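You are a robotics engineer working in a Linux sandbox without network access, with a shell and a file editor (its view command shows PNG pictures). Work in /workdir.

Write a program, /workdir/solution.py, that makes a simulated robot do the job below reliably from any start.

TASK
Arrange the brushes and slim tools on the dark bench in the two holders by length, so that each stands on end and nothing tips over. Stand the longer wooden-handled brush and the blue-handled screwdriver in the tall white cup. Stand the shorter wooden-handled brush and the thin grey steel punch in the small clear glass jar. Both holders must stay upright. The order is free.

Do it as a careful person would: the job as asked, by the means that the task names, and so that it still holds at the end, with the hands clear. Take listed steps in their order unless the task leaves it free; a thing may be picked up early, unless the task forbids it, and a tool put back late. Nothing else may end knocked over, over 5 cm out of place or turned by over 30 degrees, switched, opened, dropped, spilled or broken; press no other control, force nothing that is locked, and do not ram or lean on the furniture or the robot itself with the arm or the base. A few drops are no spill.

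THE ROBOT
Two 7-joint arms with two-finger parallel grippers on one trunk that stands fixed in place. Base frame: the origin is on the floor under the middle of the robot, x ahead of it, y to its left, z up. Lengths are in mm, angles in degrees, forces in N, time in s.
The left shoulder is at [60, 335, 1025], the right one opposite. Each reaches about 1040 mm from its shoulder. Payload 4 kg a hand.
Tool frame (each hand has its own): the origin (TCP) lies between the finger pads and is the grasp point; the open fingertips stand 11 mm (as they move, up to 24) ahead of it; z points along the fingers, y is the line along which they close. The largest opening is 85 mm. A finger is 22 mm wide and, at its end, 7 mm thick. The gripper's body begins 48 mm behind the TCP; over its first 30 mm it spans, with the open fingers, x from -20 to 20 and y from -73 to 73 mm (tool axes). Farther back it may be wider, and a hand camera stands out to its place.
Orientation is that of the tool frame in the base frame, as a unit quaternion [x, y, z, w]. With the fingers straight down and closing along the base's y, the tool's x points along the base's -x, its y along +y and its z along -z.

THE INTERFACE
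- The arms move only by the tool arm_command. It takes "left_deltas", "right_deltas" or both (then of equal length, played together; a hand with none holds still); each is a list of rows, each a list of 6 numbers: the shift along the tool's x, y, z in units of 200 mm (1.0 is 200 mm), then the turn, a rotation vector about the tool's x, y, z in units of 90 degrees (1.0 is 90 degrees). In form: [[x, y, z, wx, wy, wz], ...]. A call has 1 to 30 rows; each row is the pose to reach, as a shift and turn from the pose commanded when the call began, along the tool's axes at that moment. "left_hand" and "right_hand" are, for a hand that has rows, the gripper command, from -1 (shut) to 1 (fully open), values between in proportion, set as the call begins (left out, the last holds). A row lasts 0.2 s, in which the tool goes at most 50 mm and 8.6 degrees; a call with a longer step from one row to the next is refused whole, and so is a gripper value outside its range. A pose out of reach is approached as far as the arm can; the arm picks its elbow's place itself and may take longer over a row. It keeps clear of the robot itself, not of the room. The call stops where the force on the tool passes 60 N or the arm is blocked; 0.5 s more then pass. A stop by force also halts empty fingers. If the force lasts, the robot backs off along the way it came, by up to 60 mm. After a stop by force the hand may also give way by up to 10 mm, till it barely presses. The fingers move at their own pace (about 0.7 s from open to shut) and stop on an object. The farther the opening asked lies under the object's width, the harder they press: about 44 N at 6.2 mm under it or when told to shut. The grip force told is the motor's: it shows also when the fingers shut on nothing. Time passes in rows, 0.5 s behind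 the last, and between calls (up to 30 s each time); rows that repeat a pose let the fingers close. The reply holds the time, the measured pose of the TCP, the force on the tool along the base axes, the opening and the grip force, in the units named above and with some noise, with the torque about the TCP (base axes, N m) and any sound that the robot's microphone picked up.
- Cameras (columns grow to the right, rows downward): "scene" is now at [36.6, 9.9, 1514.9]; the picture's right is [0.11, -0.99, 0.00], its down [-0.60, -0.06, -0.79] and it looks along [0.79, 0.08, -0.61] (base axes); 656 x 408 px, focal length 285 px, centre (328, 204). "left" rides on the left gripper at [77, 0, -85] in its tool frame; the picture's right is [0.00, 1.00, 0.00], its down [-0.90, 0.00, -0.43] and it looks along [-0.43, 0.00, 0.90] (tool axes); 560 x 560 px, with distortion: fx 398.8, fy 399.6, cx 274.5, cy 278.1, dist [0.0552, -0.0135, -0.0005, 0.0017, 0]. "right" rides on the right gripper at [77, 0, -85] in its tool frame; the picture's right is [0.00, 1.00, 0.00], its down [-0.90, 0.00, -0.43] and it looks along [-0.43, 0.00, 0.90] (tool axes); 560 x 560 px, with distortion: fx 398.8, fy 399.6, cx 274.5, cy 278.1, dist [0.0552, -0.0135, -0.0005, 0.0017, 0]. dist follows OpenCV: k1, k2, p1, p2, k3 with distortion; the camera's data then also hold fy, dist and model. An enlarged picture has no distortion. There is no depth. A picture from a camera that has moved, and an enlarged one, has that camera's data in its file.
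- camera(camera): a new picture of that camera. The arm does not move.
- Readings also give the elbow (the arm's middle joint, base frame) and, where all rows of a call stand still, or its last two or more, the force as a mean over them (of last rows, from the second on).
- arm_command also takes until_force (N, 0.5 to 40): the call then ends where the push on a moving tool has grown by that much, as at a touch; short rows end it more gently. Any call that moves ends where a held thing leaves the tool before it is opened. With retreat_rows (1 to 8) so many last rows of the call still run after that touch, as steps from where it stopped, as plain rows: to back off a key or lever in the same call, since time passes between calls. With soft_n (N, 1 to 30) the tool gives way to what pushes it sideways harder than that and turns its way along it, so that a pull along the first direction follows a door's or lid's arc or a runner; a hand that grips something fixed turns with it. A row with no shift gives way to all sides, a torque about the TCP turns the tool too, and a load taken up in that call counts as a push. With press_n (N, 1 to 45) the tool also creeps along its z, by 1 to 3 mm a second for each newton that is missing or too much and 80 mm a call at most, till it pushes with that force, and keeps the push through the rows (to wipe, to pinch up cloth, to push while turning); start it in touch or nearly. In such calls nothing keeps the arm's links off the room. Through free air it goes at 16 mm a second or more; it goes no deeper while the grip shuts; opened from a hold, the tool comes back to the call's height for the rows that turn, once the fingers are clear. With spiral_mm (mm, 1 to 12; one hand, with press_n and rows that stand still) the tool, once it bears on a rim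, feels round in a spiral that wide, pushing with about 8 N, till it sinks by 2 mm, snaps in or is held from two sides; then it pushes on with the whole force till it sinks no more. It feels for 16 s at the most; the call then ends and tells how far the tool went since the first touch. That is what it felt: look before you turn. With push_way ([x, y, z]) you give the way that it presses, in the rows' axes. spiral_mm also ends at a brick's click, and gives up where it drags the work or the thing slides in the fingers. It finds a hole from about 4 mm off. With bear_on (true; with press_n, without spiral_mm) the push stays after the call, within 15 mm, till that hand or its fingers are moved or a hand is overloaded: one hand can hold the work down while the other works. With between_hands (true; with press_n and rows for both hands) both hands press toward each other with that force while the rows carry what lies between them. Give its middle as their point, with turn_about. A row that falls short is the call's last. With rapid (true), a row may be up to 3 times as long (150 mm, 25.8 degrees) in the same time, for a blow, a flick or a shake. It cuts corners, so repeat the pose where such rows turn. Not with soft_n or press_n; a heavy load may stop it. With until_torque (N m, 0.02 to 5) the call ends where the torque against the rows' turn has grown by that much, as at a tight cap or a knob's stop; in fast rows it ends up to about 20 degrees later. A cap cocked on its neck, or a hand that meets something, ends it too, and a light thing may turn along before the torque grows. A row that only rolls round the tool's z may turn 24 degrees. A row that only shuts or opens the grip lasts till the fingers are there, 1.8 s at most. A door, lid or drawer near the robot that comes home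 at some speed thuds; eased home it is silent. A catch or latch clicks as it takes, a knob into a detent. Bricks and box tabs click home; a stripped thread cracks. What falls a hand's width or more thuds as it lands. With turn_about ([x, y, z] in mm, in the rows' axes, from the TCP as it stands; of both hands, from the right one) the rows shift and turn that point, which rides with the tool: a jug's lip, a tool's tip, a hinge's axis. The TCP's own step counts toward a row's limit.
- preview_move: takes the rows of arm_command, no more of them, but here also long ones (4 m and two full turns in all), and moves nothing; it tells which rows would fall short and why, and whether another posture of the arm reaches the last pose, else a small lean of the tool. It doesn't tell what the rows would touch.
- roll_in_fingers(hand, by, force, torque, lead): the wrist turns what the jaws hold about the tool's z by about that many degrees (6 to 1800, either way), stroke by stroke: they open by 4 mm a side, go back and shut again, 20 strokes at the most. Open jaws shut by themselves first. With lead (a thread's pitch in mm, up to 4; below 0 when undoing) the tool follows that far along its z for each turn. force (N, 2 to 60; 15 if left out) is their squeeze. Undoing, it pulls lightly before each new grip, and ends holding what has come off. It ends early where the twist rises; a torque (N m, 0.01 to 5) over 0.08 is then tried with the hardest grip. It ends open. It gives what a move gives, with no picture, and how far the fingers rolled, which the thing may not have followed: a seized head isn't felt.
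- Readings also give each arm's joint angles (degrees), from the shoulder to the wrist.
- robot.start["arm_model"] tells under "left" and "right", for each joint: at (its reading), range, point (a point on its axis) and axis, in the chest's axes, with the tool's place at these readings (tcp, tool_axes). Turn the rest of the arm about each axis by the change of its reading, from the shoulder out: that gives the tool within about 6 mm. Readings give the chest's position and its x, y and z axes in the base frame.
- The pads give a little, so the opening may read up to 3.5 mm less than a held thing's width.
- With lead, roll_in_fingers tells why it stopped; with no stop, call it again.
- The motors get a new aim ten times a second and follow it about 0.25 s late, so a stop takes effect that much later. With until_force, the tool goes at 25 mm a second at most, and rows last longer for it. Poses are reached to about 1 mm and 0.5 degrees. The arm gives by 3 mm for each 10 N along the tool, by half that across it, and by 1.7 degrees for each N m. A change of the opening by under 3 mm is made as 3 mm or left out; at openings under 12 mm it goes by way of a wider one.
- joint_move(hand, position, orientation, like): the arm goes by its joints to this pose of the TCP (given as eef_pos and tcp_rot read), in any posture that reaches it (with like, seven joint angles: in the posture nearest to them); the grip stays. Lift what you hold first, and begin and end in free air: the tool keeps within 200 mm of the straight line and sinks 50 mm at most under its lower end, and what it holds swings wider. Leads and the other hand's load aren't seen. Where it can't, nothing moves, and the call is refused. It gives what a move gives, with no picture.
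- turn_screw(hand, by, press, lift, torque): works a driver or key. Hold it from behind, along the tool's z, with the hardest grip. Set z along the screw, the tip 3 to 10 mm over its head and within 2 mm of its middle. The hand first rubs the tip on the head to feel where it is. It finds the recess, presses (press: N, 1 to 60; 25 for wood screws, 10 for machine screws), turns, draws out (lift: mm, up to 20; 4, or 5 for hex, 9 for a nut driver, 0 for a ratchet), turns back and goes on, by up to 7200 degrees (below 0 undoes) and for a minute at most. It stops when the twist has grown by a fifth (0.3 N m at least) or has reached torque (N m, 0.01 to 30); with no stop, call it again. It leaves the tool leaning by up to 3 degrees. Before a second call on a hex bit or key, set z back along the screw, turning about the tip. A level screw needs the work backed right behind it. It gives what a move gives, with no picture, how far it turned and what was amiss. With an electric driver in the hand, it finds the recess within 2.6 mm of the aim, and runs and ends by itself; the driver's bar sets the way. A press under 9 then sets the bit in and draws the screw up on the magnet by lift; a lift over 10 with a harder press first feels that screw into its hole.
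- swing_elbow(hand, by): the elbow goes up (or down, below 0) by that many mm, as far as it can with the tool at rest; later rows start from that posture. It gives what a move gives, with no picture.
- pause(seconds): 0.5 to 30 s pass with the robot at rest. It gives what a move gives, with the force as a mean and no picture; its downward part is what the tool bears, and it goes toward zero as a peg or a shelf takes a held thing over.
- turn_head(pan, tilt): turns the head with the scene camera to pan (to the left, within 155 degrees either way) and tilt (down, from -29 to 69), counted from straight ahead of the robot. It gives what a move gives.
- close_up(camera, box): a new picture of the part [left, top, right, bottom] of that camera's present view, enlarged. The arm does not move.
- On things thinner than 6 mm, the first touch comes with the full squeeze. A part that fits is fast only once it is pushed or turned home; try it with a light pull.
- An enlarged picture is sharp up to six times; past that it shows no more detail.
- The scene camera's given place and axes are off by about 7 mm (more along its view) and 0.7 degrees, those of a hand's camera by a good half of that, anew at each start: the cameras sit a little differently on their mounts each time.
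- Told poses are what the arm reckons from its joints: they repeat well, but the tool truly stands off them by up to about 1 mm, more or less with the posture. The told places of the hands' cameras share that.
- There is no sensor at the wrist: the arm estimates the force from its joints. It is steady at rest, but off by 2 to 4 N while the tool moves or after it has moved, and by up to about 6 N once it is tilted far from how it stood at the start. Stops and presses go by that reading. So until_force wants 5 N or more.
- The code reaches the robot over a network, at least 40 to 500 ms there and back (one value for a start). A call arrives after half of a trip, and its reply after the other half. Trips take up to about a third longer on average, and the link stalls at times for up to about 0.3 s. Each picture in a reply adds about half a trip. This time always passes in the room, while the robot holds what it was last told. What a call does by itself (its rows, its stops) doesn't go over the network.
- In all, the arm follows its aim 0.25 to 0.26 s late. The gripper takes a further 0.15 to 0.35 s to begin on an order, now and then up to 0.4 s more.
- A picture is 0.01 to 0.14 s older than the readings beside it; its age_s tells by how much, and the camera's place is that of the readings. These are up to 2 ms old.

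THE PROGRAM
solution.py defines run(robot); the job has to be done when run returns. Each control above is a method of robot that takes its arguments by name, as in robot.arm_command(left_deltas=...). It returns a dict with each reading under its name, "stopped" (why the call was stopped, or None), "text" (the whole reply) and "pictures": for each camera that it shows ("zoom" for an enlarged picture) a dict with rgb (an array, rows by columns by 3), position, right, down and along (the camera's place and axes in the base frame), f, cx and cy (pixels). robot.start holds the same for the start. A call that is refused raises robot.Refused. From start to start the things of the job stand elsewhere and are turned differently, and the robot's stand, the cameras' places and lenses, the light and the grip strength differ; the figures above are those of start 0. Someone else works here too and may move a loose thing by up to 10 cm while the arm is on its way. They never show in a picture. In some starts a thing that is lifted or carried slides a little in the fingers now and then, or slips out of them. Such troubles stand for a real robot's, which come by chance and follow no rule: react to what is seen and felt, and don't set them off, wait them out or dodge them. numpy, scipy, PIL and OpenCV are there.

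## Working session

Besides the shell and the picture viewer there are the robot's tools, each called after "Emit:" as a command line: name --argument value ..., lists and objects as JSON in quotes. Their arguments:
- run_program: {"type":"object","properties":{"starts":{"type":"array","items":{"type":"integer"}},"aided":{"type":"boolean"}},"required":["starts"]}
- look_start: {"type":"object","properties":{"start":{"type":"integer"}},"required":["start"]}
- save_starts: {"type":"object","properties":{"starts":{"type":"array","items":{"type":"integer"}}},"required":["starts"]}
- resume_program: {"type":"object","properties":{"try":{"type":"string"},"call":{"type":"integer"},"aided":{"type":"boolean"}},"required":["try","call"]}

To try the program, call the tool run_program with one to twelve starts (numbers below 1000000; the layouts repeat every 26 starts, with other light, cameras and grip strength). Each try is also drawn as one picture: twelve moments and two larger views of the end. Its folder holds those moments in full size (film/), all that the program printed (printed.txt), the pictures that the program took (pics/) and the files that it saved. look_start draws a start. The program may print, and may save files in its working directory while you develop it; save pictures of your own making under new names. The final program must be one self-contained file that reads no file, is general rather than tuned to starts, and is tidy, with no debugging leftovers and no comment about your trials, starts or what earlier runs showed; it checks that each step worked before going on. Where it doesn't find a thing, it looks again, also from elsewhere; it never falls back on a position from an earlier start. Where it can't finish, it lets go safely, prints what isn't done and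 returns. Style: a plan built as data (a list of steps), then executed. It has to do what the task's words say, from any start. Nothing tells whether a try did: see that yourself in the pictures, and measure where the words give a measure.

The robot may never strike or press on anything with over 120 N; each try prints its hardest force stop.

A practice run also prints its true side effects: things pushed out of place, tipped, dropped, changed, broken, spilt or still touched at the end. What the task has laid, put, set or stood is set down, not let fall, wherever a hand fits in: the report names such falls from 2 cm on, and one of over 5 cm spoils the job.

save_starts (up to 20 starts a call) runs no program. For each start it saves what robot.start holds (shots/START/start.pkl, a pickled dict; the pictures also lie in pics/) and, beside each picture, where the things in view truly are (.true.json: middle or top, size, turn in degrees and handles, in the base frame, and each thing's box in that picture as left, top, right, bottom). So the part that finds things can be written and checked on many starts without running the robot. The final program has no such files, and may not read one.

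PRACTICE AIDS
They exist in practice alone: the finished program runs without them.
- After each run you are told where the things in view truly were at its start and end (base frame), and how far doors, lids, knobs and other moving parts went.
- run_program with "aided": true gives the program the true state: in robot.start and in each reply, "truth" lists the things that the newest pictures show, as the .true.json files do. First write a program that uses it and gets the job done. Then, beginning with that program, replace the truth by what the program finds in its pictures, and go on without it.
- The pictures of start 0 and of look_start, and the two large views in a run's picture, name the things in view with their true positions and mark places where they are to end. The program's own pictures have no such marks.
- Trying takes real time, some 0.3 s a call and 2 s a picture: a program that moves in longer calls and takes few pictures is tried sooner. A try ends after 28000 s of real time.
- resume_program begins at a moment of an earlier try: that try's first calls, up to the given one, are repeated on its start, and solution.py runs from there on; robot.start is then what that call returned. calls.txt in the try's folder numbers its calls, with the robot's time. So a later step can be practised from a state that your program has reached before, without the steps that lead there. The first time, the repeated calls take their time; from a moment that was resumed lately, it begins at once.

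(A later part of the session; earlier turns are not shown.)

```bash
cd /workdir; sed -n 900,1290p solution.py
```

```text
        plain = (excess[..., 0] < 0.5) & (np.linalg.norm(excess[..., 1:], axis=-1) < 0.35)
        return cv2.erode(plain.astype(np.float32), np.ones((2 * int(reach) + 1,) * 2))

    def match(self, blur, points, directions, weights=1.0, least=0.55):
        """From 0 to 1: how well the picture's edges follow outlines, given as points with their directions."""
        if blur not in self.blurred:
            maps = np.dstack([self.edges * self.open[..., None], self.open])
            self.blurred[blur] = cv2.GaussianBlur(maps, (0, 0), blur) if blur else maps
        pixels = self.project(points)
        x, y = np.moveaxis(unit(self.project(points + directions) - pixels), -1, 0)
        a, b, seen = np.moveaxis(self.sample(self.blurred[blur], pixels), -1, 0)
        weights = np.broadcast_to(weights, seen.shape)
        along = np.sum(weights * (a * (x * x - y * y) + b * 2 * x * y), -1)
        return along / np.maximum(np.sum(weights * seen, -1), least * weights.sum(-1))


def climb(score, start, spread, blurs, count=96):
    """Improve parameters by sampling ever closer round the best ones, on ever sharper edges."""
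    chance = np.random.default_rng(0)
    best, scatter = np.array(start, float), np.diag(np.square(spread, dtype=float))
    for blur in blurs:
        steps = chance.standard_normal((count // 2, len(best))) @ np.linalg.cholesky(scatter).T
        steps = np.vstack([steps, -steps])
        steps = steps[np.argsort(-score(best + steps, blur))[:count // 8]]
        best, scatter = best + steps.mean(0), 0.25 * scatter + 0.75 * steps.T @ steps / len(steps)
    return best


ROUGH, FINE = (3, 3, 3, 1.5, 1.5, 1.5), (1.5, 1.5, 1.5, 0, 0, 0, 0, 0, 0, 0)


def grid(centre, reach, step):
    """Points of a square grid within a circle."""
    line = np.arange(-(reach // step), reach // step + 1) * step
    points = np.stack(np.meshgrid(line, line), -1).reshape(-1, 2)
    return centre[:2] + points[np.linalg.norm(points, axis=1) <= reach]


def distinct(guesses, scores, spread, count):
    """The best guesses that differ from each other by more than the spread."""
    guesses, picked = guesses[np.argsort(-scores)[:4000]], []
    while len(guesses) and len(picked) < count:
        picked.append(guesses[0])
        guesses = guesses[np.any(np.abs(guesses - guesses[0]) > spread, axis=1)]
    return picked


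def outline(view, rod, T):
    """Points and directions, in the thing's frame, of the outlines of its pieces where they are to be seen."""
    eye, samples = apply(np.linalg.inv(T), view.origin[None])[0], []
    for part in rod.parts:
        pixels = view.project(apply(T, part.corners))
        hull = cv2.convexHull(pixels, returnPoints=False)[:, 0]
        lines = np.array([[*(a + share * (b - a)), *unit(b - a)] for i, j in zip(hull, np.roll(hull, 1))
                          for a, b in [part.corners[[i, j]]]
                          for share in np.linspace(0, 1, 1 + int(1.3 * np.linalg.norm(pixels[i] - pixels[j]) ** 0.5))[1:-1]]
                         ).reshape(-1, 6)
        for other in rod.parts:
            if other is not part:
                lines = lines[~other.hides(eye, lines[:, :3], 0.4 if other.colour == part.colour else -0.4)]
        samples.append(lines)
    return np.hsplit(np.vstack(samples), 2)


def refine(view, rod, place, start, spread, blurs, doubt=np.inf):
    """Fit a thing's outline to the edges; place turns numbers into poses. Gives the match and the numbers."""
    points, directions = outline(view, rod, place(start))
    if not len(points):
        return 0.0, start

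    def score(numbers, blur):
        T = place(numbers)
        match = view.match(blur, apply(T, points), directions @ np.swapaxes(T[..., :3, :3], -1, -2))
        return match - 0.03 * np.log1p(np.sum((numbers / doubt) ** 2, -1)) / (1 + blur)

    best = climb(score, start, spread, blurs)
    return score(best, 0), best


def search(view, rod, tint, place, guesses, spread, tries, variants, hints=()):
    """Pick guesses by colour, then fit them and the hints to the edges. Gives the best one's quality and pose."""
    def painted(numbers):
        pixels = view.project(apply(place(numbers), rod.stations))
        return view.sample(tint, pixels) @ rod.paint / np.maximum(view.sample(view.open, pixels) @ rod.paint.clip(0), 0.55)

    def quality(match, numbers, handicap):
        return match * np.clip(0.3 + painted(numbers), 0.3, 1) - handicap, numbers, handicap

    scores = np.concatenate([painted(some) for some in np.array_split(guesses, 1 + len(guesses) // 20000)])
    picked = np.unique([guess for apartness, count in ((2.5, tries), (6, tries), (20, 3))
                        for guess in distinct(guesses, scores, apartness * spread, count)], axis=0)
    fits = [quality(*refine(view, rod, place, numbers, spread, ROUGH), handicap)
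            for guess in [*picked, *hints] for numbers, handicap in variants(guess)]
    for count, share, blurs in ((10, 0.8, ROUGH), (5, 0.5, FINE)):
        fits = [quality(*refine(view, rod, place, numbers, spread * share, blurs), handicap)
                for _, numbers, handicap in sorted(fits, key=lambda fit: -fit[0])[:count]]
    best = max(fits, key=lambda fit: fit[0])
    return best[0], place(best[1])


def match_lying(view, rod, spots, last):
    """The best pose of a thing that lies with a point of its body over one of the spots; last is its former pose."""
    anchor = rod.stations[rod.paint > 0][np.sum(rod.paint > 0) // 2]
    points = lifted(spots, rod.lying([0, 0, 0, 0])[2, 3] + anchor[2])
    points = points[view.sees(points)]
    if not len(points):
        return 0.0, None
    tint = view.tint(rod, points.mean(0)) * (view.plain(points, 8) if rod is PUNCH else 1)
    strength = view.sample(tint, view.project(points))
    points = points[np.argsort(-strength)[:min(1200, np.sum(strength > 0.15))]]
    if not len(points):
        return 0.0, None
    yaws = np.tile(np.arange(0, 180, 5.0), len(points))
    middles = np.repeat(points, 36, axis=0) - anchor[0] * heading(yaws)
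    guesses = np.column_stack([middles[:, :2], yaws, 0 * yaws])
    hints, pointing = ([], UP) if last is None else ([np.array([*last[:2, 3], bearing(last[:3, 0]), 0])], last[:3, 0])

    def variants(numbers):
        flipped = numbers + [*(2 * anchor[0] * heading(numbers[2])[:2]), 180, 0]
        return [(n + [0, 0, 0, roll], 0.04 * (roll > 0) + 0.06 * (heading(n[2]) @ pointing < 0))
                for n in (numbers, flipped) for roll in rod.rolls]

    return search(view, rod, tint, rod.lying, guesses, np.array([4, 4, 3, 1e-3]), 16 // len(rod.rolls), variants, hints)


def match_standing(view, rod, holder, centre):
    """The best pose of a thing that stands in a holder, from where its axis meets the floor and the rim's level."""
    def place(numbers):
        foot, up = centre + lifted(numbers[..., :2]), unit(lifted(numbers[..., 2:4] - numbers[..., :2], holder.height))
        R = axes(up, heading(numbers[..., 4])) @ turn(ACROSS, 90 * np.sign(numbers[..., 5]))
        return rod.resting(R, foot + up * rod.length / 2 - R[..., 2] * rod.stations[0, 2], BENCH + holder.floor)

    def variants(numbers):
        spins = (0, 30) if rod in SIX_SIDED else range(0, 360, 45)
        return [(np.array([*numbers[:4], spin, foot]), 0) for spin in spins for foot in rod.feet]

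    feet, rims = (grid(np.zeros(2), holder.bore - 3, holder.bore / count) for count in (4.5, 8))
    guesses = np.array([[*foot, *rim, 0, 1] for foot in feet for rim in rims])
    spread = np.array([3, 3, 2, 2, 15, 1e-3])
    tint = view.tint(rod, centre + UP * rod.length / 2)
    return search(view, rod, tint, place, guesses, spread, 14 if rod in SIX_SIDED else 4, variants)


def holder_outline(view, holder, spots):
    """Points, directions and weights on the rim, floor, base and sides of a holder that stands on each spot."""
    base = lifted(spots, BENCH)
    away = view.origin - base
    facing, distance = bearing(away)[..., None], np.linalg.norm(away[..., :2], axis=-1, keepdims=True)
    side, aslant = np.degrees(np.arccos(np.minimum(holder.radius / distance, 1))), distance > 1.4 * holder.radius
    circle, shares = facing + np.arange(0, 360, 12.0), np.linspace(0.1, 0.9, 10)
    curves = [(circle, holder.radius, holder.height, 1), (circle + 6, holder.bore, holder.height, 1),
              (circle, holder.bore, holder.floor, holder is JAR),
              (facing + side * (2 * shares - 1), holder.radius, 0, aslant)]
    points = [base[..., None, :] + radius * heading(angles) + UP * height for angles, radius, height, _ in curves]
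    directions = [heading(curve[0] + 90) for curve in curves]
    weights = [np.ones_like(curve[0]) * curve[3] for curve in curves]
    for angle in (facing + side, facing - side):
        points.append(base[..., None, :] + holder.radius * heading(angle) + np.outer(shares, UP * holder.height))
        directions.append(np.zeros_like(points[-1]) + UP)
        weights.append(weights[3])
    return np.concatenate(points, -2), np.concatenate(directions, -2), np.concatenate(weights, -1)


def match_holder(view, holder, spots):
    """The best pose of a holder that stands upright on one of the spots."""
    def score(numbers, blur):
        return view.match(blur, *holder_outline(view, holder, numbers))

    if not len(spots):
        return 0.0, None
    scores = np.concatenate([score(some, 1.5) for some in np.array_split(spots, 1 + len(spots) // 5000)])
    fits = [climb(score, spot, [1.5, 1.5], FINE, 32) for spot in distinct(spots, scores, 6, 5)]
    best = max(fits, key=lambda spot: score(spot, 0))
    return score(best, 0), pose(None, [*best, BENCH])


def match_mount(view, tool, opening):
    """How far the hand's camera truly sits from its told place, in the tool frame, going by the pads' edges."""
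    edges = [((11, 7.3, -5), (11, 7.3, -36.5)), ((11, 2.1, -5), (11, 2.1, -36.5)), ((11, 2.1, -36.5), (11, 7.3, -36.5)),
             ((-9.9, 0, -5), (-9.9, 0, -36.5)), ((-6, 0, 0), (6, 0, 0)), ((10.3, 1, -1), (10.3, 6, -1))]
    points = np.vstack([np.linspace(a, b, 9)[1:-1] for a, b in edges]) + [0, opening / 2, fingertip(opening)]
    directions = np.repeat([unit(np.subtract(b, a)) for a, b in edges], 7, axis=0)
    points, directions = (np.vstack([v, v * [1, -1, 1]]) for v in (points, directions))

    def score(shifts, blur):
        return view.match(blur, apply(tool, points - shifts[..., None, :]), directions @ tool[:3, :3].T)

    guesses = np.array(list(itertools.product(np.arange(-10.5, 11, 1.5), repeat=3)))
    best = climb(score, guesses[np.argmax(score(guesses, 3))], [1.2] * 3, FINE)
    return score(best, 0), best


def hide_fingers(view, tool, opening):
    tip, y = fingertip(opening), opening / 2
    finger = np.array([(11, y, tip), (-11, y, tip), (11, y + 14, tip), (-11, y, tip - 40), (19, y + 3, -45),
                       (19, y + 60, -25), (19, y + 40, -70), (-19, y, -70)])
    for side in (1, -1):
        view.hide(view.covered(apply(tool, finger * [1, side, 1]), 4))


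def match_held(view, tool, load):
    """The pose in the tool frame of a thing that may have slid between the pads since it was last seen."""
    normal = np.cross(load.grip[:3, 0], ACROSS)

    def place(numbers):
        return tool @ pose(turn(ACROSS, numbers[..., 3]) @ turn(normal, numbers[..., 4]), numbers[..., :3]) @ load.grip

    def best_of(starts, share, blurs):
        spread, doubt = share * np.array([1.5, 0.5, 1.5, 2, 0.4]), np.array([1.5, 1.5, 1.5, 2.5, 1.5])
        return max((refine(view, load.rod, place, start, spread, blurs, doubt) for start in starts), key=lambda fit: fit[0])

    numbers = best_of(np.outer([0, -7, 7, -16, 16, -28, 28, -42, 42], [0, 0, 0, 1.0, 0]), 1, ROUGH + FINE)[1]
    lengthwise = turn(ACROSS, numbers[3]) @ load.grip[:3, 0]
    match, numbers = best_of(numbers + np.outer([0, -6, 6, -13, 13], [*lengthwise, 0, 0]), 0.6, FINE)
    return match, np.linalg.inv(tool) @ place(numbers)


def mosaic(tiles):
    """One picture out of equally enlarged parts of the same view."""
    corners = -np.array([(tile["cx"], tile["cy"]) for tile in tiles])
    offsets, (height, width, _) = (corners - corners.min(0)).round().astype(int), tiles[0]["rgb"].shape
    rgb = np.zeros((offsets[:, 1].max() + height, offsets[:, 0].max() + width, 3), np.uint8)
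    for tile, (x, y) in zip(tiles, offsets):
        rgb[y:y + height, x:x + width] = tile["rgb"]
    return dict(tiles[0], rgb=rgb, cx=-corners[:, 0].min(), cy=-corners[:, 1].min())


# ---------------------------------------------------------------- seeing

class Bench:
    """The bench top: the evenly coloured patch round the middle of the head camera's picture."""
    CELL, CORNER, CELLS = 8.0, np.array([0.0, -1200.0]), (200, 300)

    def __init__(self, view):
        points = self.CORNER + self.CELL * np.moveaxis(np.indices(self.CELLS), 0, -1)
        pixels = view.project(lifted(points, BENCH))
        colours = view.sample(cv2.medianBlur(view.colours, 3), pixels)
        central = np.all(np.abs(pixels - view.centre) < [60, 25], -1)
        even = np.all(np.abs(colours - np.median(colours[central], 0)) < [0.4, 0.06, 0.09], -1)
        even = cv2.morphologyEx(even.astype(np.uint8), cv2.MORPH_OPEN, np.ones((7, 7)))
        patches = cv2.connectedComponents(cv2.dilate(even, np.ones((17, 17))))[1]
        patch = (even > 0) & (patches == np.argmax(np.bincount(patches[central], even[central], 1)))
        self.bare = self.CELL * cv2.distanceTransform(patch.astype(np.uint8), cv2.DIST_L2, 3)
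        middle, size, angle = cv2.minAreaRect(points[patch].astype(np.float32))
        self.middle, self.half = np.array(middle), np.sort(size) / 2
        self.axes = heading(angle + 90.0 * np.argsort(size))[:, :2]
        self.axes *= np.sign(self.axes[0] @ self.middle)

    def is_likely(self):
        return 200 < self.half[0] < 450

    def inset(self, points):
        """How far points lie within the edges."""
        return (self.half - np.abs((points[..., :2] - self.middle) @ self.axes.T)).min(-1)

    def to_wall(self, points):
        return self.half[0] + 50 - (points[..., :2] - self.middle) @ self.axes[0]

    def is_bare(self, points):
        cells = np.clip((points[..., :2] - self.CORNER) / self.CELL, 0, np.subtract(self.CELLS, 1)).astype(int)
        return self.bare[cells[..., 0], cells[..., 1]] > 40

    def spots(self, step, inset):
        """Points (x, y) in reach of an arm, at most a step apart and this far within the edges."""
        lines = [np.linspace(-half, half, 2 + int(2 * half / step)) for half in self.half - inset]
        points = self.middle + np.stack(np.meshgrid(*lines), -1).reshape(-1, 2) @ self.axes
        return points[np.min([np.linalg.norm(points - s[:2], axis=1) for s in SHOULDER.values()], 0) < 1050]


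class Eyes:
    """Takes pictures and enters what they show into the world."""
    TILE = np.array([240, 150])
    NEEDED = {CUP.name: 0.42, JAR.name: 0.28}  # quality of a match from near; for the other things it is 0.4
    GLIMPSE = 0.28                             # quality from which a holder is taken to have gone elsewhere

    def __init__(self, robot, world, arms):
        self.robot, self.world, self.tool_in_camera, self.mounts = robot, world, {}, {}
        bench = Bench(View(robot.start["pictures"]["scene"]))
        world.bench = bench if bench.is_likely() else None
        for arm in arms:
            picture = robot.start["pictures"][arm.hand]
            self.tool_in_camera[arm.hand] = np.linalg.inv(camera_pose(picture)) @ arm.pose
            self.mounts[arm.hand] = match_mount(View(picture), arm.pose, arm.width)

    def picture(self, camera):
        return self.robot.camera(camera=camera)["pictures"][camera]

    def find_bench(self):
        """Measure the bench top, if need be with the head turned. Gives the picture that shows it."""
        for pan in (0, 25, -25, 0):
            picture = self.picture("scene")
            bench = Bench(View(picture))
            if bench.is_likely():
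                self.world.bench = bench
                return picture
            self.robot.turn_head(pan=pan, tilt=45)
        raise Lost("the bench is not to be seen")

    def survey(self, wanted):
        """Scan enlarged pictures of the whole bench from the head camera."""
        wide, spots = self.find_bench(), self.world.bench.spots(4, 0)
        pixels = View(wide).project(np.vstack([lifted(spots, BENCH), lifted(spots, CUP.top)]))
        last = np.array(wide["rgb"].shape[1::-1]) - self.TILE
        low, high = (np.clip(corner, 0, last).astype(int) for corner in (pixels.min(0), pixels.max(0) - self.TILE))
        corners = itertools.product(*(np.unique([*range(a, b, size), b]) for a, b, size in zip(low, high, self.TILE)))
        tiles = [self.robot.close_up(camera="scene", box=np.r_[corner, corner + self.TILE].tolist())["pictures"]["zoom"]
                 for corner in corners]
        return self.scan(View(mosaic(tiles)), spots, wanted, anywhere=True)

    def through(self, arm, follow=True):
        """A view from a hand with its fingers and load hidden; with follow, the load's place is measured first."""
        picture = self.picture(arm.hand)
        tool = camera_pose(picture) @ self.tool_in_camera[arm.hand]
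        if self.mounts[arm.hand][0] < 0.5 and arm.width > FULL_OPENING - 5:
            again = match_mount(View(picture), tool, arm.width)
            self.mounts[arm.hand] = max(self.mounts[arm.hand], again, key=lambda fit: fit[0])
        view = View(picture, tool[:3, :3] @ self.mounts[arm.hand][1])
        hide_fingers(view, tool, arm.width)
        if arm.load and follow:
            quality, grip = match_held(view, tool, arm.load)
            if quality < 0.35:
                raise Trouble(f"the {arm.load.rod.name} does not sit in the fingers as it should")
            arm.load = replace(arm.load, grip=grip)
        if arm.load:
            view.hide_thing(arm.load.rod, tool @ arm.load.grip, 2.5)
        return view

    def look(self, arm, wanted, anywhere=False):
        """Scan a picture from a hand. Tells whether the wanted thing is in it."""
        view, spots = self.through(arm), self.world.bench.spots(2, -30)
        rays = lifted(spots, BENCH) - view.origin
        distance = np.linalg.norm(rays, axis=1)
        spots = spots[(distance < 750) & (rays @ view.axes[2] > 0.7 * distance)]
        return self.scan(view, spots, wanted, anywhere, arm.load and arm.load.rod)

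    def scan(self, view, spots, wanted, anywhere, held=None):
        """Match one thing after the other, each near its last place, and hide it from the matches that follow."""
        world, found = self.world, False
        for name, thing in THINGS.items():
            if thing is held or (name in world.inside and thing is not wanted):
                continue
            last, area = world.places.get(name), spots
            if last is not None and not (anywhere and thing is wanted):
                area = spots[np.linalg.norm(spots - last[:2, 3], axis=1) < 170]
            if name in HOLDERS:
                quality, T = match_holder(view, thing, area)
            else:
                quality, T = match_lying(view, thing, area, last)
            sharp = T is not None and np.linalg.norm(T[:3, 3] - view.origin) < 560
            in_view = 0 if T is None else view.sees(apply(T, thing.corners)).mean()
            sure = quality > self.NEEDED.get(name, 0.4) * (1 if sharp else 0.75) + 0.15 * (1 - in_view)
            if sure and (thing is wanted or last is None or (sharp and in_view > 0.85)):
                world.put(name, T, SHARP if sharp else VAGUE)
                found |= thing is wanted
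                if sharp and thing is wanted and name in HOLDERS:
                    self.see_contents(copy(view), thing)
            elif name in HOLDERS and sharp and quality > self.GLIMPSE and (last is None or apart(T, last) > VAGUE):
                world.put(name, T, VAGUE)
            elif not sure:
                T = None if thing is wanted else last
            if T is not None:
                view.hide_thing(thing, T, 2)
                for rod in world.contents(name):
                    view.hide_thing(RODS[rod], world.places[rod], world.doubt[rod] + 3)
        return found

    def see_contents(self, view, holder):
        """Measure how the things stand in a holder, unless that is known."""
        world, T = self.world, self.world.places[holder.name]
        if holder is CUP:
            view.hide(view.covered(apply(T, holder.corners)) - view.covered(apply(T, holder.rim)))
        for name in world.contents(holder.name):
            if not world.is_sharp(name):
                quality, standing_pose = match_standing(view, RODS[name], holder, T[:3, 3])
                if quality > 0.3:
                    world.places[name], world.doubt[name] = standing_pose, SHARP
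            if world.is_sharp(name):
                view.hide_thing(RODS[name], world.places[name], 1)

    def may_be_there(self, view, holder):
        """False if enough of the holder's place is in view and its outline is not."""
        spots = grid(self.world.places[holder.name][:3, 3], 4, 1)
        points, directions, weights = holder_outline(view, holder, spots)
        matches = [view.match(0, points + rise * UP, directions, weights, 0.08) for rise in np.linspace(-2.4, 2.4, 7)]
        return np.average(view.sees(points), weights=weights) < 0.1 or np.max(matches) > 0.17


# ---------------------------------------------------------------- moving

PARKED = np.array([[swing, 6, 0, 76, 0, 98, 0] for swing in (-85.0, -65.0, -45.0, -25.0)])  # an arm out to its side
```

```bash
cd /workdir; sed -n 1290,1680p solution.py
```

```text
class Arm:
    """One arm: its latest readings, what it holds, and checked moves."""

    def __init__(self, robot, hand, world):
        self.robot, self.hand, self.world = robot, hand, world
        self.load, self.trail = None, []
        self.read(robot.start)

    def read(self, reply, aim=None):
        self.pose = pose(Rotation.from_quat(reply[f"{self.hand}_tcp_rot"]).as_matrix(), reply[f"{self.hand}_eef_pos"])
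        self.aim = aim if aim is not None and not reply["stopped"] and apart(self.pose, aim) < 10 else self.pose
        self.joints = np.array(reply[f"{self.hand}_joint angles"])
        self.width = reply[f"{self.hand}_width"]
        self.world.limbs[self.hand] = SHOULDER[self.hand], *forward(self.hand, self.joints)[1:], self.pose[:3, 3]
        if self.load and self.load.rod in SIX_SIDED:
            self.load = self.load.as_wide_as(self.width)
        if self.load and self.width < 0.5 * self.load.width:
            load, self.load = self.load, None
            self.world.let_go(load, self.pose, VAGUE)
            raise Upset(f"the {load.rod.name} slipped out of the fingers")
        return reply["stopped"]

    def command(self, aim, rows, **options):
        return self.read(self.robot.arm_command(**{f"{self.hand}_deltas": rows}, **options), aim)

    def set_opening(self, opening):
        if abs(opening - self.width) > 1:
            order = float(np.clip(2 * opening / FULL_OPENING - 1, -1, 1))
            self.command(self.aim, [[0.0] * 6] * 3, **{f"{self.hand}_hand": order})

    def grasp(self, load):
        """Shut the fingers and check by their opening that they hold this load."""
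        opening = self.width
        self.set_opening(0)
        load = load.as_wide_as(self.width)
        if not load.width - 3.5 < self.width < load.width + 2:
            self.set_opening(opening)
            self.world.doubt[load.rod.name] = VAGUE
            raise Trouble(f"the fingers missed the {load.rod.name}")
        self.load = load
        del self.world.places[load.rod.name], self.world.doubt[load.rod.name]

    def release(self, extra, way_out):
        """Open the fingers by a little and take them away."""
        load, self.load, self.trail = self.load, None, [way_out]
        self.world.let_go(load, self.pose, LOOSE)
        self.set_opening(load.width + extra)
        self.line(way_out, 8)

    def move(self, target, step=25.0, touch=None):
        """Go straight to a pose, by this many mm a row; with touch, stop at that force. Tells if it was stopped."""
        for _ in range(8):
            shift, spin = gap(self.aim, target)
            count = int(max(np.linalg.norm(shift) / step, np.linalg.norm(spin) / min(5.0, step))) + 1
            shares = np.minimum(np.arange(1, count + 2) / count, 1)[:30, None]
            rows = np.hstack([shares * shift / 200, shares * spin / 90]).tolist()
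            guard = {"until_force": touch} if touch else {}
            aim = between(self.aim, target, count + 1)[min(count, 30)]
            stopped = self.command(aim, rows, **guard)
            if stopped or count <= 30:
                return stopped
        return None

    def line(self, target, step=25.0, touch=None):
        """Go straight to a pose that has to be reached."""
        for _ in range(2):
            stopped = self.move(target, step, touch)
            if stopped:
                raise Upset(f"the {self.hand} hand was stopped: {stopped}")
            if apart(self.pose, target) < 3:
                self.trail.append(target)
                return
        raise Trouble(f"the {self.hand} hand fell short of its aim")

    def touch_down(self, target):
        """Lower the load till it bears, which has to happen about at this pose."""
        touched = self.move(shifted(target, 5 * UP), 3, touch=8) or self.move(shifted(target, -16 * UP), 0.8, touch=5)
        if not touched or self.pose[2, 3] > target[2, 3] + 12:
            raise Upset(f"the {self.load.rod.name} did not come to rest at the expected height")

    def withdraw(self):
        """Go back up the way that the hand has come down."""
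        while self.trail:
            T = self.trail[-1]
            if T[2, 3] > self.pose[2, 3] - 3 and apart(self.pose, T) > 3:
                self.move(T, 8)
            self.trail.pop()

    def hop(self, joints, T=None, splits=3):
        """One move by the joints; if the robot refuses it, go in halves, and in the end straight. Tells if stopped."""
        T = forward(self.hand, joints)[0] if T is None else T
        try:
            reply = self.robot.joint_move(hand=self.hand, position=T[:3, 3].tolist(), like=joints.tolist(),
                                          orientation=Rotation.from_matrix(T[:3, :3]).as_quat().tolist())
        except self.robot.Refused:
            if not splits:
                return self.move(T, 15)
            return self.hop((self.joints + joints) / 2, None, splits - 1) or self.hop(joints, T, splits - 1)
        return self.read(reply, T)

    def travel(self, target, joints):
        """Go by the joints, clear of all things, to a pose in the given posture."""
        if apart(self.pose, target) < 1.5:
            return
        problem = self.hand, self.joints, joints, self.width, self.load, self.world
        corners = next(filter(None, (route(*problem, *width) for width in WIDTHS)), None)
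        if not corners:
            raise Trouble(f"there is no free way for the {self.hand} arm")
        stations, last, self.trail = [], self.joints, []
        for corner in corners:
            count = int(np.max(np.abs(corner - last) / [35, 25, 50, 30, 50, 40, 70])) + 1
            stations += list(np.linspace(last, corner, count + 1)[1:])
            last = corner
        for station in stations:
            stopped = self.hop(station, target if station is stations[-1] else None)
            if stopped:
                self.trail = [shifted(self.pose, 60 * UP)]
                raise Upset(f"the {self.hand} arm was stopped: {stopped}")
        if apart(self.pose, target) > 8:
            raise Trouble(f"the {self.hand} arm did not arrive")
        self.trail = [target]

    def park(self):
        joints = PARKED[np.argmax(arm_room(self.hand, PARKED, hand_beads(FULL_OPENING), self.world).min(-1) > 40)]
        T = forward(self.hand, joints)[0]
        if apart(self.pose, T) > 30:
            self.travel(T, joints)


# ---------------------------------------------------------------- the job

PATIENCE = 8  # setbacks with one thing after which it is given up


@dataclass
class Step:
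    action: str
    things: tuple = ()

    def __str__(self):
        return " ".join([self.action, *(f"'{thing.name}'" for thing in self.things)])


class Job:
    """Builds the list of steps that remain to be done, and carries them out."""

    def __init__(self, robot):
        self.world = World()
        self.arms = {hand: Arm(robot, hand, self.world) for hand in HANDS}
        self.eyes = Eyes(robot, self.world, self.arms.values())
        self.mishaps = (Trouble, robot.Refused, ValueError, cv2.error)
        self.setbacks = Counter()                         # by the name of the thing
        self.tried = {name: Counter() for name in RODS}   # kinds of grip
        self.costs = {}                                   # of the styles of grip for the rod last fetched
        self.chances = 0                                  # insertions that may still be tried with the present grip
        self.doubted = None                               # the place at which a holder last seemed to be missing

    def plan(self):
        def postponement(task):
            return sum(self.setbacks[rod.name] for rod, holder in TASKS if holder is task[1]) // 3

        arm = self.carrier()
        tasks = sorted((task for task in TASKS if task[0].name not in self.world.inside), key=postponement)
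        tasks = [task for task in tasks if all(self.setbacks[thing.name] < PATIENCE for thing in task)]
        steps = [Step("withdraw")] if self.world.places else [Step("survey")]
        if arm:
            task = next((task for task in tasks if task[0] is arm.load.rod), None)
            if task and self.chances:
                steps += [Step("insert", task), Step("confirm", task[1:])]
                tasks = [other for other in tasks if other is not task]
            else:
                steps += [Step("lay", (arm.load.rod,))]
        holders = [(holder,) for holder in HOLDERS.values() if self.setbacks[holder.name] < PATIENCE]
        steps += [Step("locate", holder) for holder in holders]
        for task in tasks:
            steps += [Step("locate", task[:1]), Step("fetch", task), Step("insert", task), Step("confirm", task[1:])]
        return steps + [Step("confirm", holder) for holder in holders] + [Step("park")]

    def execute(self):
        """Carry out the plan; after a step that did not work, plan again from the state that it left."""
        steps = self.plan()
        while steps and self.setbacks.total() < 5 * PATIENCE:
            step = steps.pop(0)
            try:
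                getattr(self, step.action)(*step.things)
            except self.mishaps as trouble:
                print(f"{step}: {trouble}")
                self.setbacks[step.things[0].name if step.things else step.action] += getattr(trouble, "weight", 1)
                if isinstance(trouble, Upset):
                    self.world.doubt.update({name: LOOSE for name in HOLDERS if self.world.is_sharp(name)})
                steps = self.plan()

    def carrier(self):
        return next((arm for arm in self.arms.values() if arm.load), None)

    def withdraw(self):
        for arm in self.arms.values():
            arm.withdraw()

    def park(self, but=None):
        for arm in self.arms.values():
            if arm is not but:
                arm.park()

    def survey(self, wanted=None):
        self.park()
        return self.eyes.survey(wanted)

    def visit(self, target, size, stances, used, near=None):
        """Bring a hand's camera to a view of a target that is not among those used. Gives the arm, if any can."""
        arms = [self.carrier()] if self.carrier() else self.arms.values()
        looks = [(cost, T, joints, arm, ray) for arm in arms for cost, T, joints, ray in
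                 plan_looks(arm.hand, target, size, self.world, arm.joints if near is None else near, arm.load, stances)
                 if all(np.linalg.norm(ray - other) > 110 for other in used)]
        if not looks:
            return None
        _, T, joints, arm, ray = min(looks, key=lambda look: look[0])
        used.append(ray)
        self.park(but=arm)
        arm.travel(T, joints)
        if not arm.load:
            arm.set_opening(FULL_OPENING)
        return arm

    def look_at(self, thing, stances=FROM_ABOVE, near=None):
        """Look at a thing's place till it and what stands in it are seen from near. Tells if the thing was."""
        world, seen, used = self.world, False, []
        height, size = (thing.height, thing.radius) if thing.name in HOLDERS else (0, 40)
        for _ in range(3 if thing.name in world.places else 0):
            arm = self.visit(lifted(world.places[thing.name][:2, 3], BENCH + height), size, stances, used, near)
            seen |= bool(arm) and self.eyes.look(arm, thing) and world.is_sharp(thing.name)
            if not arm or (seen and world.is_sharp(*world.contents(thing.name))):
                break
        return seen

    def search(self, thing):
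        """Look for a thing where it was, then with the head camera, then from the hands all over the bench."""
        if self.look_at(thing) or (self.survey(thing) and self.look_at(thing)):
            return True
        spots, last = self.world.bench.spots(320, 130), self.world.places.get(thing.name, self.world.places.get(CUP.name))
        for spot in spots if last is None else sorted(spots, key=lambda spot: np.linalg.norm(spot - last[:2, 3])):
            arm = self.visit(lifted(spot, BENCH), 40, FROM_AFAR, [])
            if arm and self.eyes.look(arm, thing, anywhere=True) and self.look_at(thing):
                return True
        return False

    def locate(self, thing):
        """Make sure of a thing's place, and of what stands in it."""
        world = self.world
        if world.is_sharp(thing.name, *world.contents(thing.name)):
            return
        if not self.search(thing):
            raise Lost(f"the {thing.name} is not to be found")
        for name in world.contents(thing.name):
            if not world.is_sharp(name) and self.search(RODS[name]):
                raise Trouble(f"the {name} is not in the {thing.name}")

    def confirm(self, holder):
        """See afresh that a holder stands upright with all that was put into it."""
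        self.world.doubt.update(dict.fromkeys(self.world.contents(holder.name), LOOSE))
        self.locate(holder)

    def fetch(self, rod, holder):
        """Take a thing so that it can be stood in the holder; if it lies badly for that, first lay it elsewhere."""
        for _ in range(3):
            lying, tried = self.world.places[rod.name], self.tried[rod.name]
            self.costs = {style: cost + 0.6 * tried[style.kind()]
                          for style, cost in insertion_costs(rod, lying, holder, self.world).items()}
            grip = plan_direct(rod, lying, self.costs, self.world) or plan_relay(rod, lying, self.costs, self.world, tried)
            if not grip:
                break
            self.take(grip)
            if grip.style.hold is None:
                self.chances = 3
                return
            self.lay(rod)
            self.locate(rod)
        self.world.doubt[rod.name] = self.world.doubt[holder.name] = LOOSE
        raise Trouble(f"no grip on the {rod.name} serves to stand it in the {holder.name}")

    def aim_anew(self, arm, grip):
        rod = grip.load.rod
        if not self.eyes.look(arm, rod):
            self.world.doubt[rod.name] = VAGUE
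            raise Trouble(f"the {rod.name} is not where it was")
        better = plan_grip(rod, self.world.places[rod.name], grip.style, self.world, arm.joints)
        if not better or apart(better.at, grip.at) > 25:
            raise Trouble(f"the {rod.name} does not lie as the grip was planned")
        return better

    def take(self, grip):
        rod, arm, self.chances = grip.load.rod, self.arms[grip.style.hand], 0
        self.tried[rod.name][grip.style.kind()] += 1
        self.park(but=arm)
        arm.travel(grip.high, grip.joints)
        arm.set_opening(FULL_OPENING)
        grip = self.aim_anew(arm, grip)
        arm.set_opening(grip.opening)
        for _ in range(3):
            arm.line(grip.near)
            grip = self.aim_anew(arm, grip)
            if apart(arm.pose, grip.near) < 4:
                break
        arm.line(shifted(grip.at, 6 * UP), 5, touch=9)
        if rod is PUNCH:  # so thin that the fingertips have to feel for the bench
            arm.move(shifted(grip.at, -8 * UP), 0.7, touch=5)
        else:
            arm.move(grip.at, 2, touch=9)
        arm.grasp(grip.load)
        arm.line(grip.near, 10)
        arm.line(plan_lift(arm.hand, arm.joints, arm.load, grip, self.world))
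        self.eyes.through(arm)

    def lay(self, rod):
        arm = self.carrier()
        laying = plan_laying(arm.hand, arm.load, self.world, self.costs, arm.pose @ arm.load.grip)
        if not laying:
            raise Trouble(f"there is no room to lay the {rod.name} down")
        arm.travel(laying.high, laying.joints)
        arm.line(shifted(laying.at, 20 * UP), 5, touch=9)
        arm.touch_down(laying.at)
        arm.release(16, laying.high)

    def way_in(self, arm, holder):
        way = plan_insertion(arm.hand, arm.load, holder, self.world, arm.joints)
        if not way:
            self.chances = 0
            raise Trouble(f"the {arm.load.rod.name} cannot be stood in the {holder.name} from this grip")
        return way

    def check_holder(self, view, holder):
        """Stop if the holder seems to be gone, unless a fresh look has already cleared that doubt."""
        place = self.world.places[holder.name]
        if (self.doubted is None or apart(self.doubted, place) > 5) and not self.eyes.may_be_there(view, holder):
            self.doubted = place
            raise Trouble(f"the {holder.name} seems to have moved")

    def hover(self, arm, holder):
        """Bring the load's foot over its spot in the holder; if it slides in the fingers meanwhile, aim anew."""
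        for _ in range(4):
            way, foot = self.way_in(arm, holder), arm.load.foot_point()
            arm.travel(way.approach, way.joints)
            self.check_holder(self.eyes.through(arm), holder)
            if np.linalg.norm(arm.load.foot_point() - foot) < 3:
                arm.line(way.hover, 15)
                self.eyes.through(arm)
                if np.linalg.norm(arm.load.foot_point() - foot) < 4:
                    return way
                arm.line(way.approach, 15)
        raise Trouble(f"the {arm.load.rod.name} does not keep still in the fingers")

    def insert(self, rod, holder):
        arm, self.chances = self.carrier(), self.chances - 1
        if not self.look_at(holder, PAST_A_LOAD, self.way_in(arm, holder).joints):
            self.world.doubt[holder.name], self.chances = VAGUE, 0
            raise Trouble(f"the {holder.name} is not where it was")
        way = self.hover(arm, holder)
        arm.line(between(way.hover, way.deep, 3)[1], 4, touch=8)
        self.check_holder(self.eyes.through(arm, follow=False), holder)
        arm.line(way.deep, 4, touch=8)
        arm.touch_down(way.rest)
        arm.release(10, way.away)
        self.doubted = None

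    def give_up_load(self):
        """Lower what a hand still holds till it bears, and let go of it there."""
        arm = self.carrier()
        if arm:
            above = arm.pose
            if arm.move(shifted(above, (BENCH - above[2, 3]) * UP), 4, touch=6):
                arm.release(16, above)

    def report(self):
        world = self.world
        open_points = [f"the {rod.name} was not seen to stand in the {holder.name}" for rod, holder in TASKS
                       if world.inside.get(rod.name) != holder.name or not world.is_sharp(rod.name, holder.name)]
        print("Not done: " + "; ".join(open_points) if open_points else "Done: all four stand in their holders.")


def run(robot):
    job = Job(robot)
    try:
        job.execute()
        job.give_up_load()
    except job.mishaps as trouble:
        print(trouble)
    job.report()
```

```bash
cd /workdir; cp solution.py /workdir/dev_old/final_v21.py; python -m pyflakes solution.py 2>&1 | head; awk 'length>125' solution.py | wc -l; python --version
```

```text
python3.13: No module named pyflakes
0
Python 3.13.15
```

Emit:
run_program --starts '[13,14,15,16,17,18]'

```text
start 13: the program ran to its end; ended at 758 s after 294 calls; force stops 0; side effects: none; picture: runs/027_start13/film.png
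truly, at the start (base frame, mm): paste brush middle [556.0, 8.0, 872.0], turned -152.0 degrees; catch jar middle [923.0, -70.0, 905.0], turned -20.0 degrees; pin punch middle [943.0, 46.0, 865.0], turned 20.0 degrees; brass brush middle [706.0, -510.0, 875.0], turned 68.0 degrees; condensate cup middle [917.0, -177.0, 935.0], turned -16.0 degrees; screwdriver middle [749.0, -284.0, 872.0], turned 85.0 degrees
truly, at the end (base frame, mm): paste brush middle [927.0, -57.0, 929.0], turned 89.0 degrees; catch jar middle [923.0, -70.0, 905.0], turned -20.0 degrees; pin punch middle [909.0, -80.0, 934.0], turned 24.0 degrees; brass brush middle [854.0, -208.0, 965.0], turned 116.0 degrees; condensate cup middle [844.0, -196.0, 935.0], turned -16.0 degrees; screwdriver middle [821.0, -193.0, 954.0], turned -15.0 degrees
fetch 'short brush' 'jar': the short brush slipped out of the fingers
insert 'punch' 'jar': the punch cannot be stood in the jar from this grip
insert 'long brush' 'cup': the long brush slipped out of the fingers
Done: all four stand in their holders.

start 14: the program ran to its end; ended at 573 s after 225 calls; force stops 0; side effects: none; picture: runs/027_start14/film.png
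truly, at the start (base frame, mm): paste brush middle [557.0, 102.0, 872.0], turned -69.0 degrees; catch jar middle [934.0, -101.0, 905.0], turned 58.0 degrees; pin punch middle [762.0, 309.0, 865.0], turned 118.0 degrees; brass brush middle [716.0, -320.0, 875.0], turned -14.0 degrees; condensate cup middle [911.0, -356.0, 935.0], turned -66.0 degrees; screwdriver middle [507.0, -218.0, 872.0], turned 76.0 degrees
truly, at the end (base frame, mm): paste brush middle [935.0, -116.0, 929.0], turned -113.0 degrees; catch jar middle [934.0, -101.0, 905.0], turned 58.0 degrees; pin punch middle [931.0, -93.0, 928.0], turned -33.0 degrees; brass brush middle [938.0, -367.0, 960.0], turned 160.0 degrees; condensate cup middle [910.0, -355.0, 935.0], turned -65.0 degrees; screwdriver middle [889.0, -346.0, 954.0], turned -22.0 degrees
Done: all four stand in their holders.

start 15: the program ran to its end; ended at 514 s after 227 calls; force stops 0; side effects: none; picture: runs/027_start15/film.png
truly, at the start (base frame, mm): paste brush middle [544.0, 154.0, 872.0], turned 4.0 degrees; catch jar middle [863.0, -31.0, 905.0], turned 28.0 degrees; pin punch middle [846.0, 413.0, 865.0], turned 63.0 degrees; brass brush middle [559.0, -189.0, 875.0], turned -31.0 degrees; condensate cup middle [981.0, -219.0, 935.0], turned -81.0 degrees; screwdriver middle [565.0, -31.0, 872.0], turned -15.0 degrees
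truly, at the end (base frame, mm): paste brush middle [866.0, -35.0, 930.0], turned 75.0 degrees; catch jar middle [865.0, -29.0, 905.0], turned 28.0 degrees; pin punch middle [850.0, -24.0, 934.0], turned -4.0 degrees; brass brush middle [1011.0, -210.0, 960.0], turned -163.0 degrees; condensate cup middle [982.0, -219.0, 935.0], turned -80.0 degrees; screwdriver middle [961.0, -222.0, 954.0], turned 12.0 degrees
fetch 'short brush' 'jar': the short brush slipped out of the fingers
Done: all four stand in their holders.

start 16: the program ran to its end; ended at 473 s after 195 calls; force stops 0; side effects: none; picture: runs/027_start16/film.png
truly, at the start (base frame, mm): paste brush middle [474.0, 189.0, 872.0], turned 79.0 degrees; catch jar middle [789.0, 187.0, 905.0], turned -150.0 degrees; pin punch middle [576.0, 261.0, 865.0], turned -115.0 degrees; brass brush middle [678.0, -226.0, 875.0], turned -151.0 degrees; condensate cup middle [659.0, -49.0, 935.0], turned 71.0 degrees; screwdriver middle [489.0, 61.0, 872.0], turned 8.0 degrees
truly, at the end (base frame, mm): paste brush middle [802.0, 190.0, 929.0], turned 13.0 degrees; catch jar middle [789.0, 187.0, 905.0], turned -150.0 degrees; pin punch middle [776.0, 177.0, 934.0], turned 35.0 degrees; brass brush middle [678.0, -52.0, 964.0], turned -7.0 degrees; condensate cup middle [659.0, -49.0, 935.0], turned 71.0 degrees; screwdriver middle [638.0, -40.0, 954.0], turned -18.0 degrees
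Done: all four stand in their holders.

start 17: the program ran to its end; ended at 452 s after 192 calls; force stops 0; side effects: none; picture: runs/027_start17/film.png
truly, at the start (base frame, mm): paste brush middle [629.0, 387.0, 872.0], turned 76.0 degrees; catch jar middle [976.0, 148.0, 905.0], turned -110.0 degrees; pin punch middle [527.0, 396.0, 865.0], turned -77.0 degrees; brass brush middle [703.0, -27.0, 875.0], turned -7.0 degrees; condensate cup middle [882.0, -43.0, 935.0], turned -117.0 degrees; screwdriver middle [586.0, 174.0, 872.0], turned 74.0 degrees
truly, at the end (base frame, mm): paste brush middle [979.0, 157.0, 929.0], turned -108.0 degrees; catch jar middle [976.0, 148.0, 905.0], turned -110.0 degrees; pin punch middle [968.0, 134.0, 934.0], turned 54.0 degrees; brass brush middle [909.0, -36.0, 959.0], turned -171.0 degrees; condensate cup middle [882.0, -43.0, 935.0], turned -118.0 degrees; screwdriver middle [883.0, -65.0, 954.0], turned 94.0 degrees
Done: all four stand in their holders.

start 18: the program ran to its end; ended at 515 s after 195 calls; force stops 0; side effects: none; picture: runs/027_start18/film.png
truly, at the start (base frame, mm): paste brush middle [596.0, 225.0, 872.0], turned 53.0 degrees; catch jar middle [824.0, 116.0, 905.0], turned -58.0 degrees; pin punch middle [781.0, 301.0, 865.0], turned 40.0 degrees; brass brush middle [776.0, -307.0, 875.0], turned -14.0 degrees; condensate cup middle [818.0, -120.0, 935.0], turned 148.0 degrees; screwdriver middle [596.0, -36.0, 872.0], turned 102.0 degrees
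truly, at the end (base frame, mm): paste brush middle [825.0, 106.0, 929.0], turned 99.0 degrees; catch jar middle [824.0, 116.0, 905.0], turned -57.0 degrees; pin punch middle [814.0, 129.0, 934.0], turned -63.0 degrees; brass brush middle [848.0, -117.0, 960.0], turned -172.0 degrees; condensate cup middle [818.0, -120.0, 935.0], turned 148.0 degrees; screwdriver middle [815.0, -96.0, 954.0], turned -99.0 degrees
Done: all four stand in their holders.
```

```bash
cd /workdir; ls runs/027_start13 runs/027_start13/film; ls runs/027_start13/pics | wc -l; head -30 runs/027_start13/calls.txt
```

```text
runs/027_start13:
calls.txt
film
film.png
pics
printed.txt
solution.py

runs/027_start13/film:
00_0s.png
01_24s.png
02_60s.png
03_87s.png
04_127s.png
05_171s.png
06_249s.png
07_311s.png
08_434s.png
09_547s.png
10_717s.png
11_758s.png
132
1 3.0 s joint_move
2 5.8 s joint_move
3 8.7 s joint_move
4 11.6 s joint_move
5 14.5 s joint_move
6 17.5 s joint_move
7 20.6 s joint_move
8 23.7 s joint_move
9 24.1 s camera
10 24.7 s close_up
11 25.2 s close_up
12 25.7 s close_up
13 26.3 s close_up
14 26.8 s close_up
15 27.3 s close_up
16 37.0 s joint_move
17 39.5 s joint_move
18 41.9 s joint_move
19 42.3 s camera
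20 47.5 s joint_move
21 47.9 s camera
22 52.8 s joint_move
23 55.2 s joint_move
24 57.7 s joint_move
25 60.0 s joint_move
26 62.4 s joint_move
27 64.9 s joint_move
28 67.4 s joint_move
29 70.6 s joint_move
30 71.0 s camera
```

View /workdir/runs/027_start13/film.png

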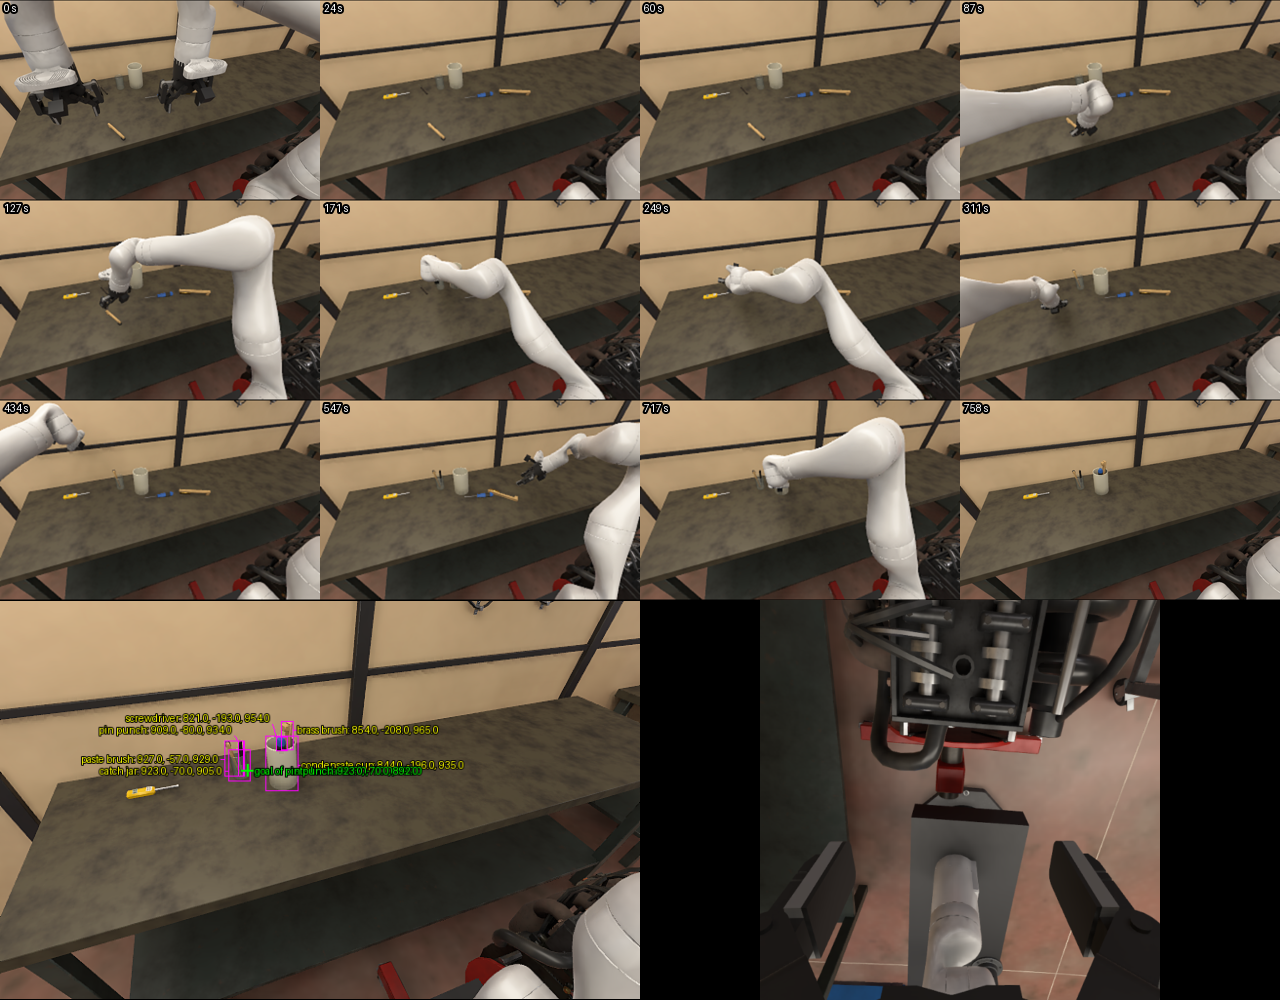

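```bash
cd /workdir; ls runs/027_start13/pics | grep png | tr '\n' ' '; echo; sed -n 30,125p runs/027_start13/calls.txt | tr '\n' ';'; cat runs/027_start13/pics/$(ls runs/027_start13/pics | grep json | sed -n 12p)
```

```text
000_left.png 000_right.png 000_scene.png 013_scene.png 014_zoom.png 015_zoom.png 016_zoom.png 017_zoom.png 018_zoom.png 019_zoom.png 024_right.png 028_right.png 040_left.png 044_left.png 064_right.png 068_right.png 071_right.png 074_right.png 082_right.png 085_right.png 089_right.png 091_right.png 094_right.png 107_right.png 111_right.png 114_right.png 121_right.png 139_right.png 152_left.png 155_left.png 162_left.png 171_left.png 189_left.png 192_left.png 194_left.png 197_left.png 204_left.png 208_left.png 214_left.png 216_left.png 218_left.png 233_right.png 237_right.png 240_right.png 243_right.png 250_right.png 254_right.png 256_right.png 259_right.png 262_right.png 268_right.png 274_right.png 279_right.png 281_right.png 283_right.png 294_right.png 300_right.png 303_right.png 309_right.png 315_right.png 319_right.png 321_right.png 323_right.png 334_right.png 336_right.png 339_right.png 
30 71.0 s camera;31 75.2 s arm_command;32 77.1 s arm_command;33 77.5 s camera;34 81.4 s arm_command;35 83.2 s arm_command;36 85.3 s arm_command;37 87.2 s arm_command;38 89.5 s arm_command;39 93.2 s arm_command;40 96.6 s joint_move;41 99.2 s joint_move;42 101.7 s joint_move;43 104.8 s joint_move;44 107.2 s joint_move;45 110.3 s joint_move;46 112.8 s joint_move;47 113.2 s camera;48 120.2 s joint_move;49 122.2 s joint_move;50 122.6 s camera;51 127.1 s joint_move;52 127.5 s camera;53 131.4 s arm_command;54 133.3 s arm_command;55 133.6 s camera;56 137.6 s arm_command;57 139.2 s arm_command;58 141.3 s arm_command;59 143.3 s arm_command;60 145.2 s arm_command;61 145.6 s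 camera;62 148.6 s joint_move;63 151.3 s joint_move;64 151.7 s camera;65 159.1 s joint_move;66 163.7 s joint_move;67 164.2 s camera;68 166.6 s arm_command;69 166.9 s camera;70 170.9 s arm_command;71 171.4 s camera;72 175.0 s arm_command;73 177.7 s arm_command;74 181.7 s arm_command;75 183.6 s arm_command;76 186.7 s arm_command;77 188.6 s joint_move;78 192.3 s joint_move;79 196.0 s joint_move;80 197.6 s joint_move;81 199.8 s arm_command;82 200.2 s camera;83 208.1 s joint_move;84 209.4 s joint_move;85 209.8 s camera;86 213.8 s arm_command;87 215.8 s arm_command;88 216.2 s camera;89 220.3 s arm_command;90 224.8 s arm_command;91 227.2 s arm_command;92 229.3 s arm_command;93 231.6 s arm_command;94 231.9 s camera;95 234.3 s joint_move;96 237.3 s joint_move;97 240.4 s joint_move;98 243.5 s joint_move;99 246.3 s joint_move;100 248.8 s joint_move;101 251.5 s joint_move;102 254.5 s arm_command;103 256.8 s arm_command;104 260.3 s arm_command;105 262.1 s arm_command;106 265.1 s arm_command;107 267.1 s joint_move;108 269.3 s arm_command;109 269.7 s camera;110 273.5 s joint_move;111 276.6 s joint_move;112 279.6 s joint_move;113 283.4 s joint_move;114 286.5 s joint_move;115 289.5 s joint_move;116 291.8 s joint_move;117 294.7 s joint_move;118 297.0 s joint_move;119 300.0 s arm_command;120 300.3 s camera;121 304.5 s arm_command;122 306.4 s arm_command;123 306.8 s camera;124 310.8 s arm_command;125 315.4 s arm_command;{"position": [558.2, 19.5, 1089.0], "right": [0.5813, -0.8137, 0.0003], "down": [-0.8092, -0.5781, 0.1051], "along": [-0.0854, -0.0613, -0.9945], "f": 398.8, "cx": 274.5, "cy": 278.1, "fy": 399.6, "dist": [0.0552, -0.0135, -0.0005, 0.0017, 0], "model": "radial", "age_s": 0.047}
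```

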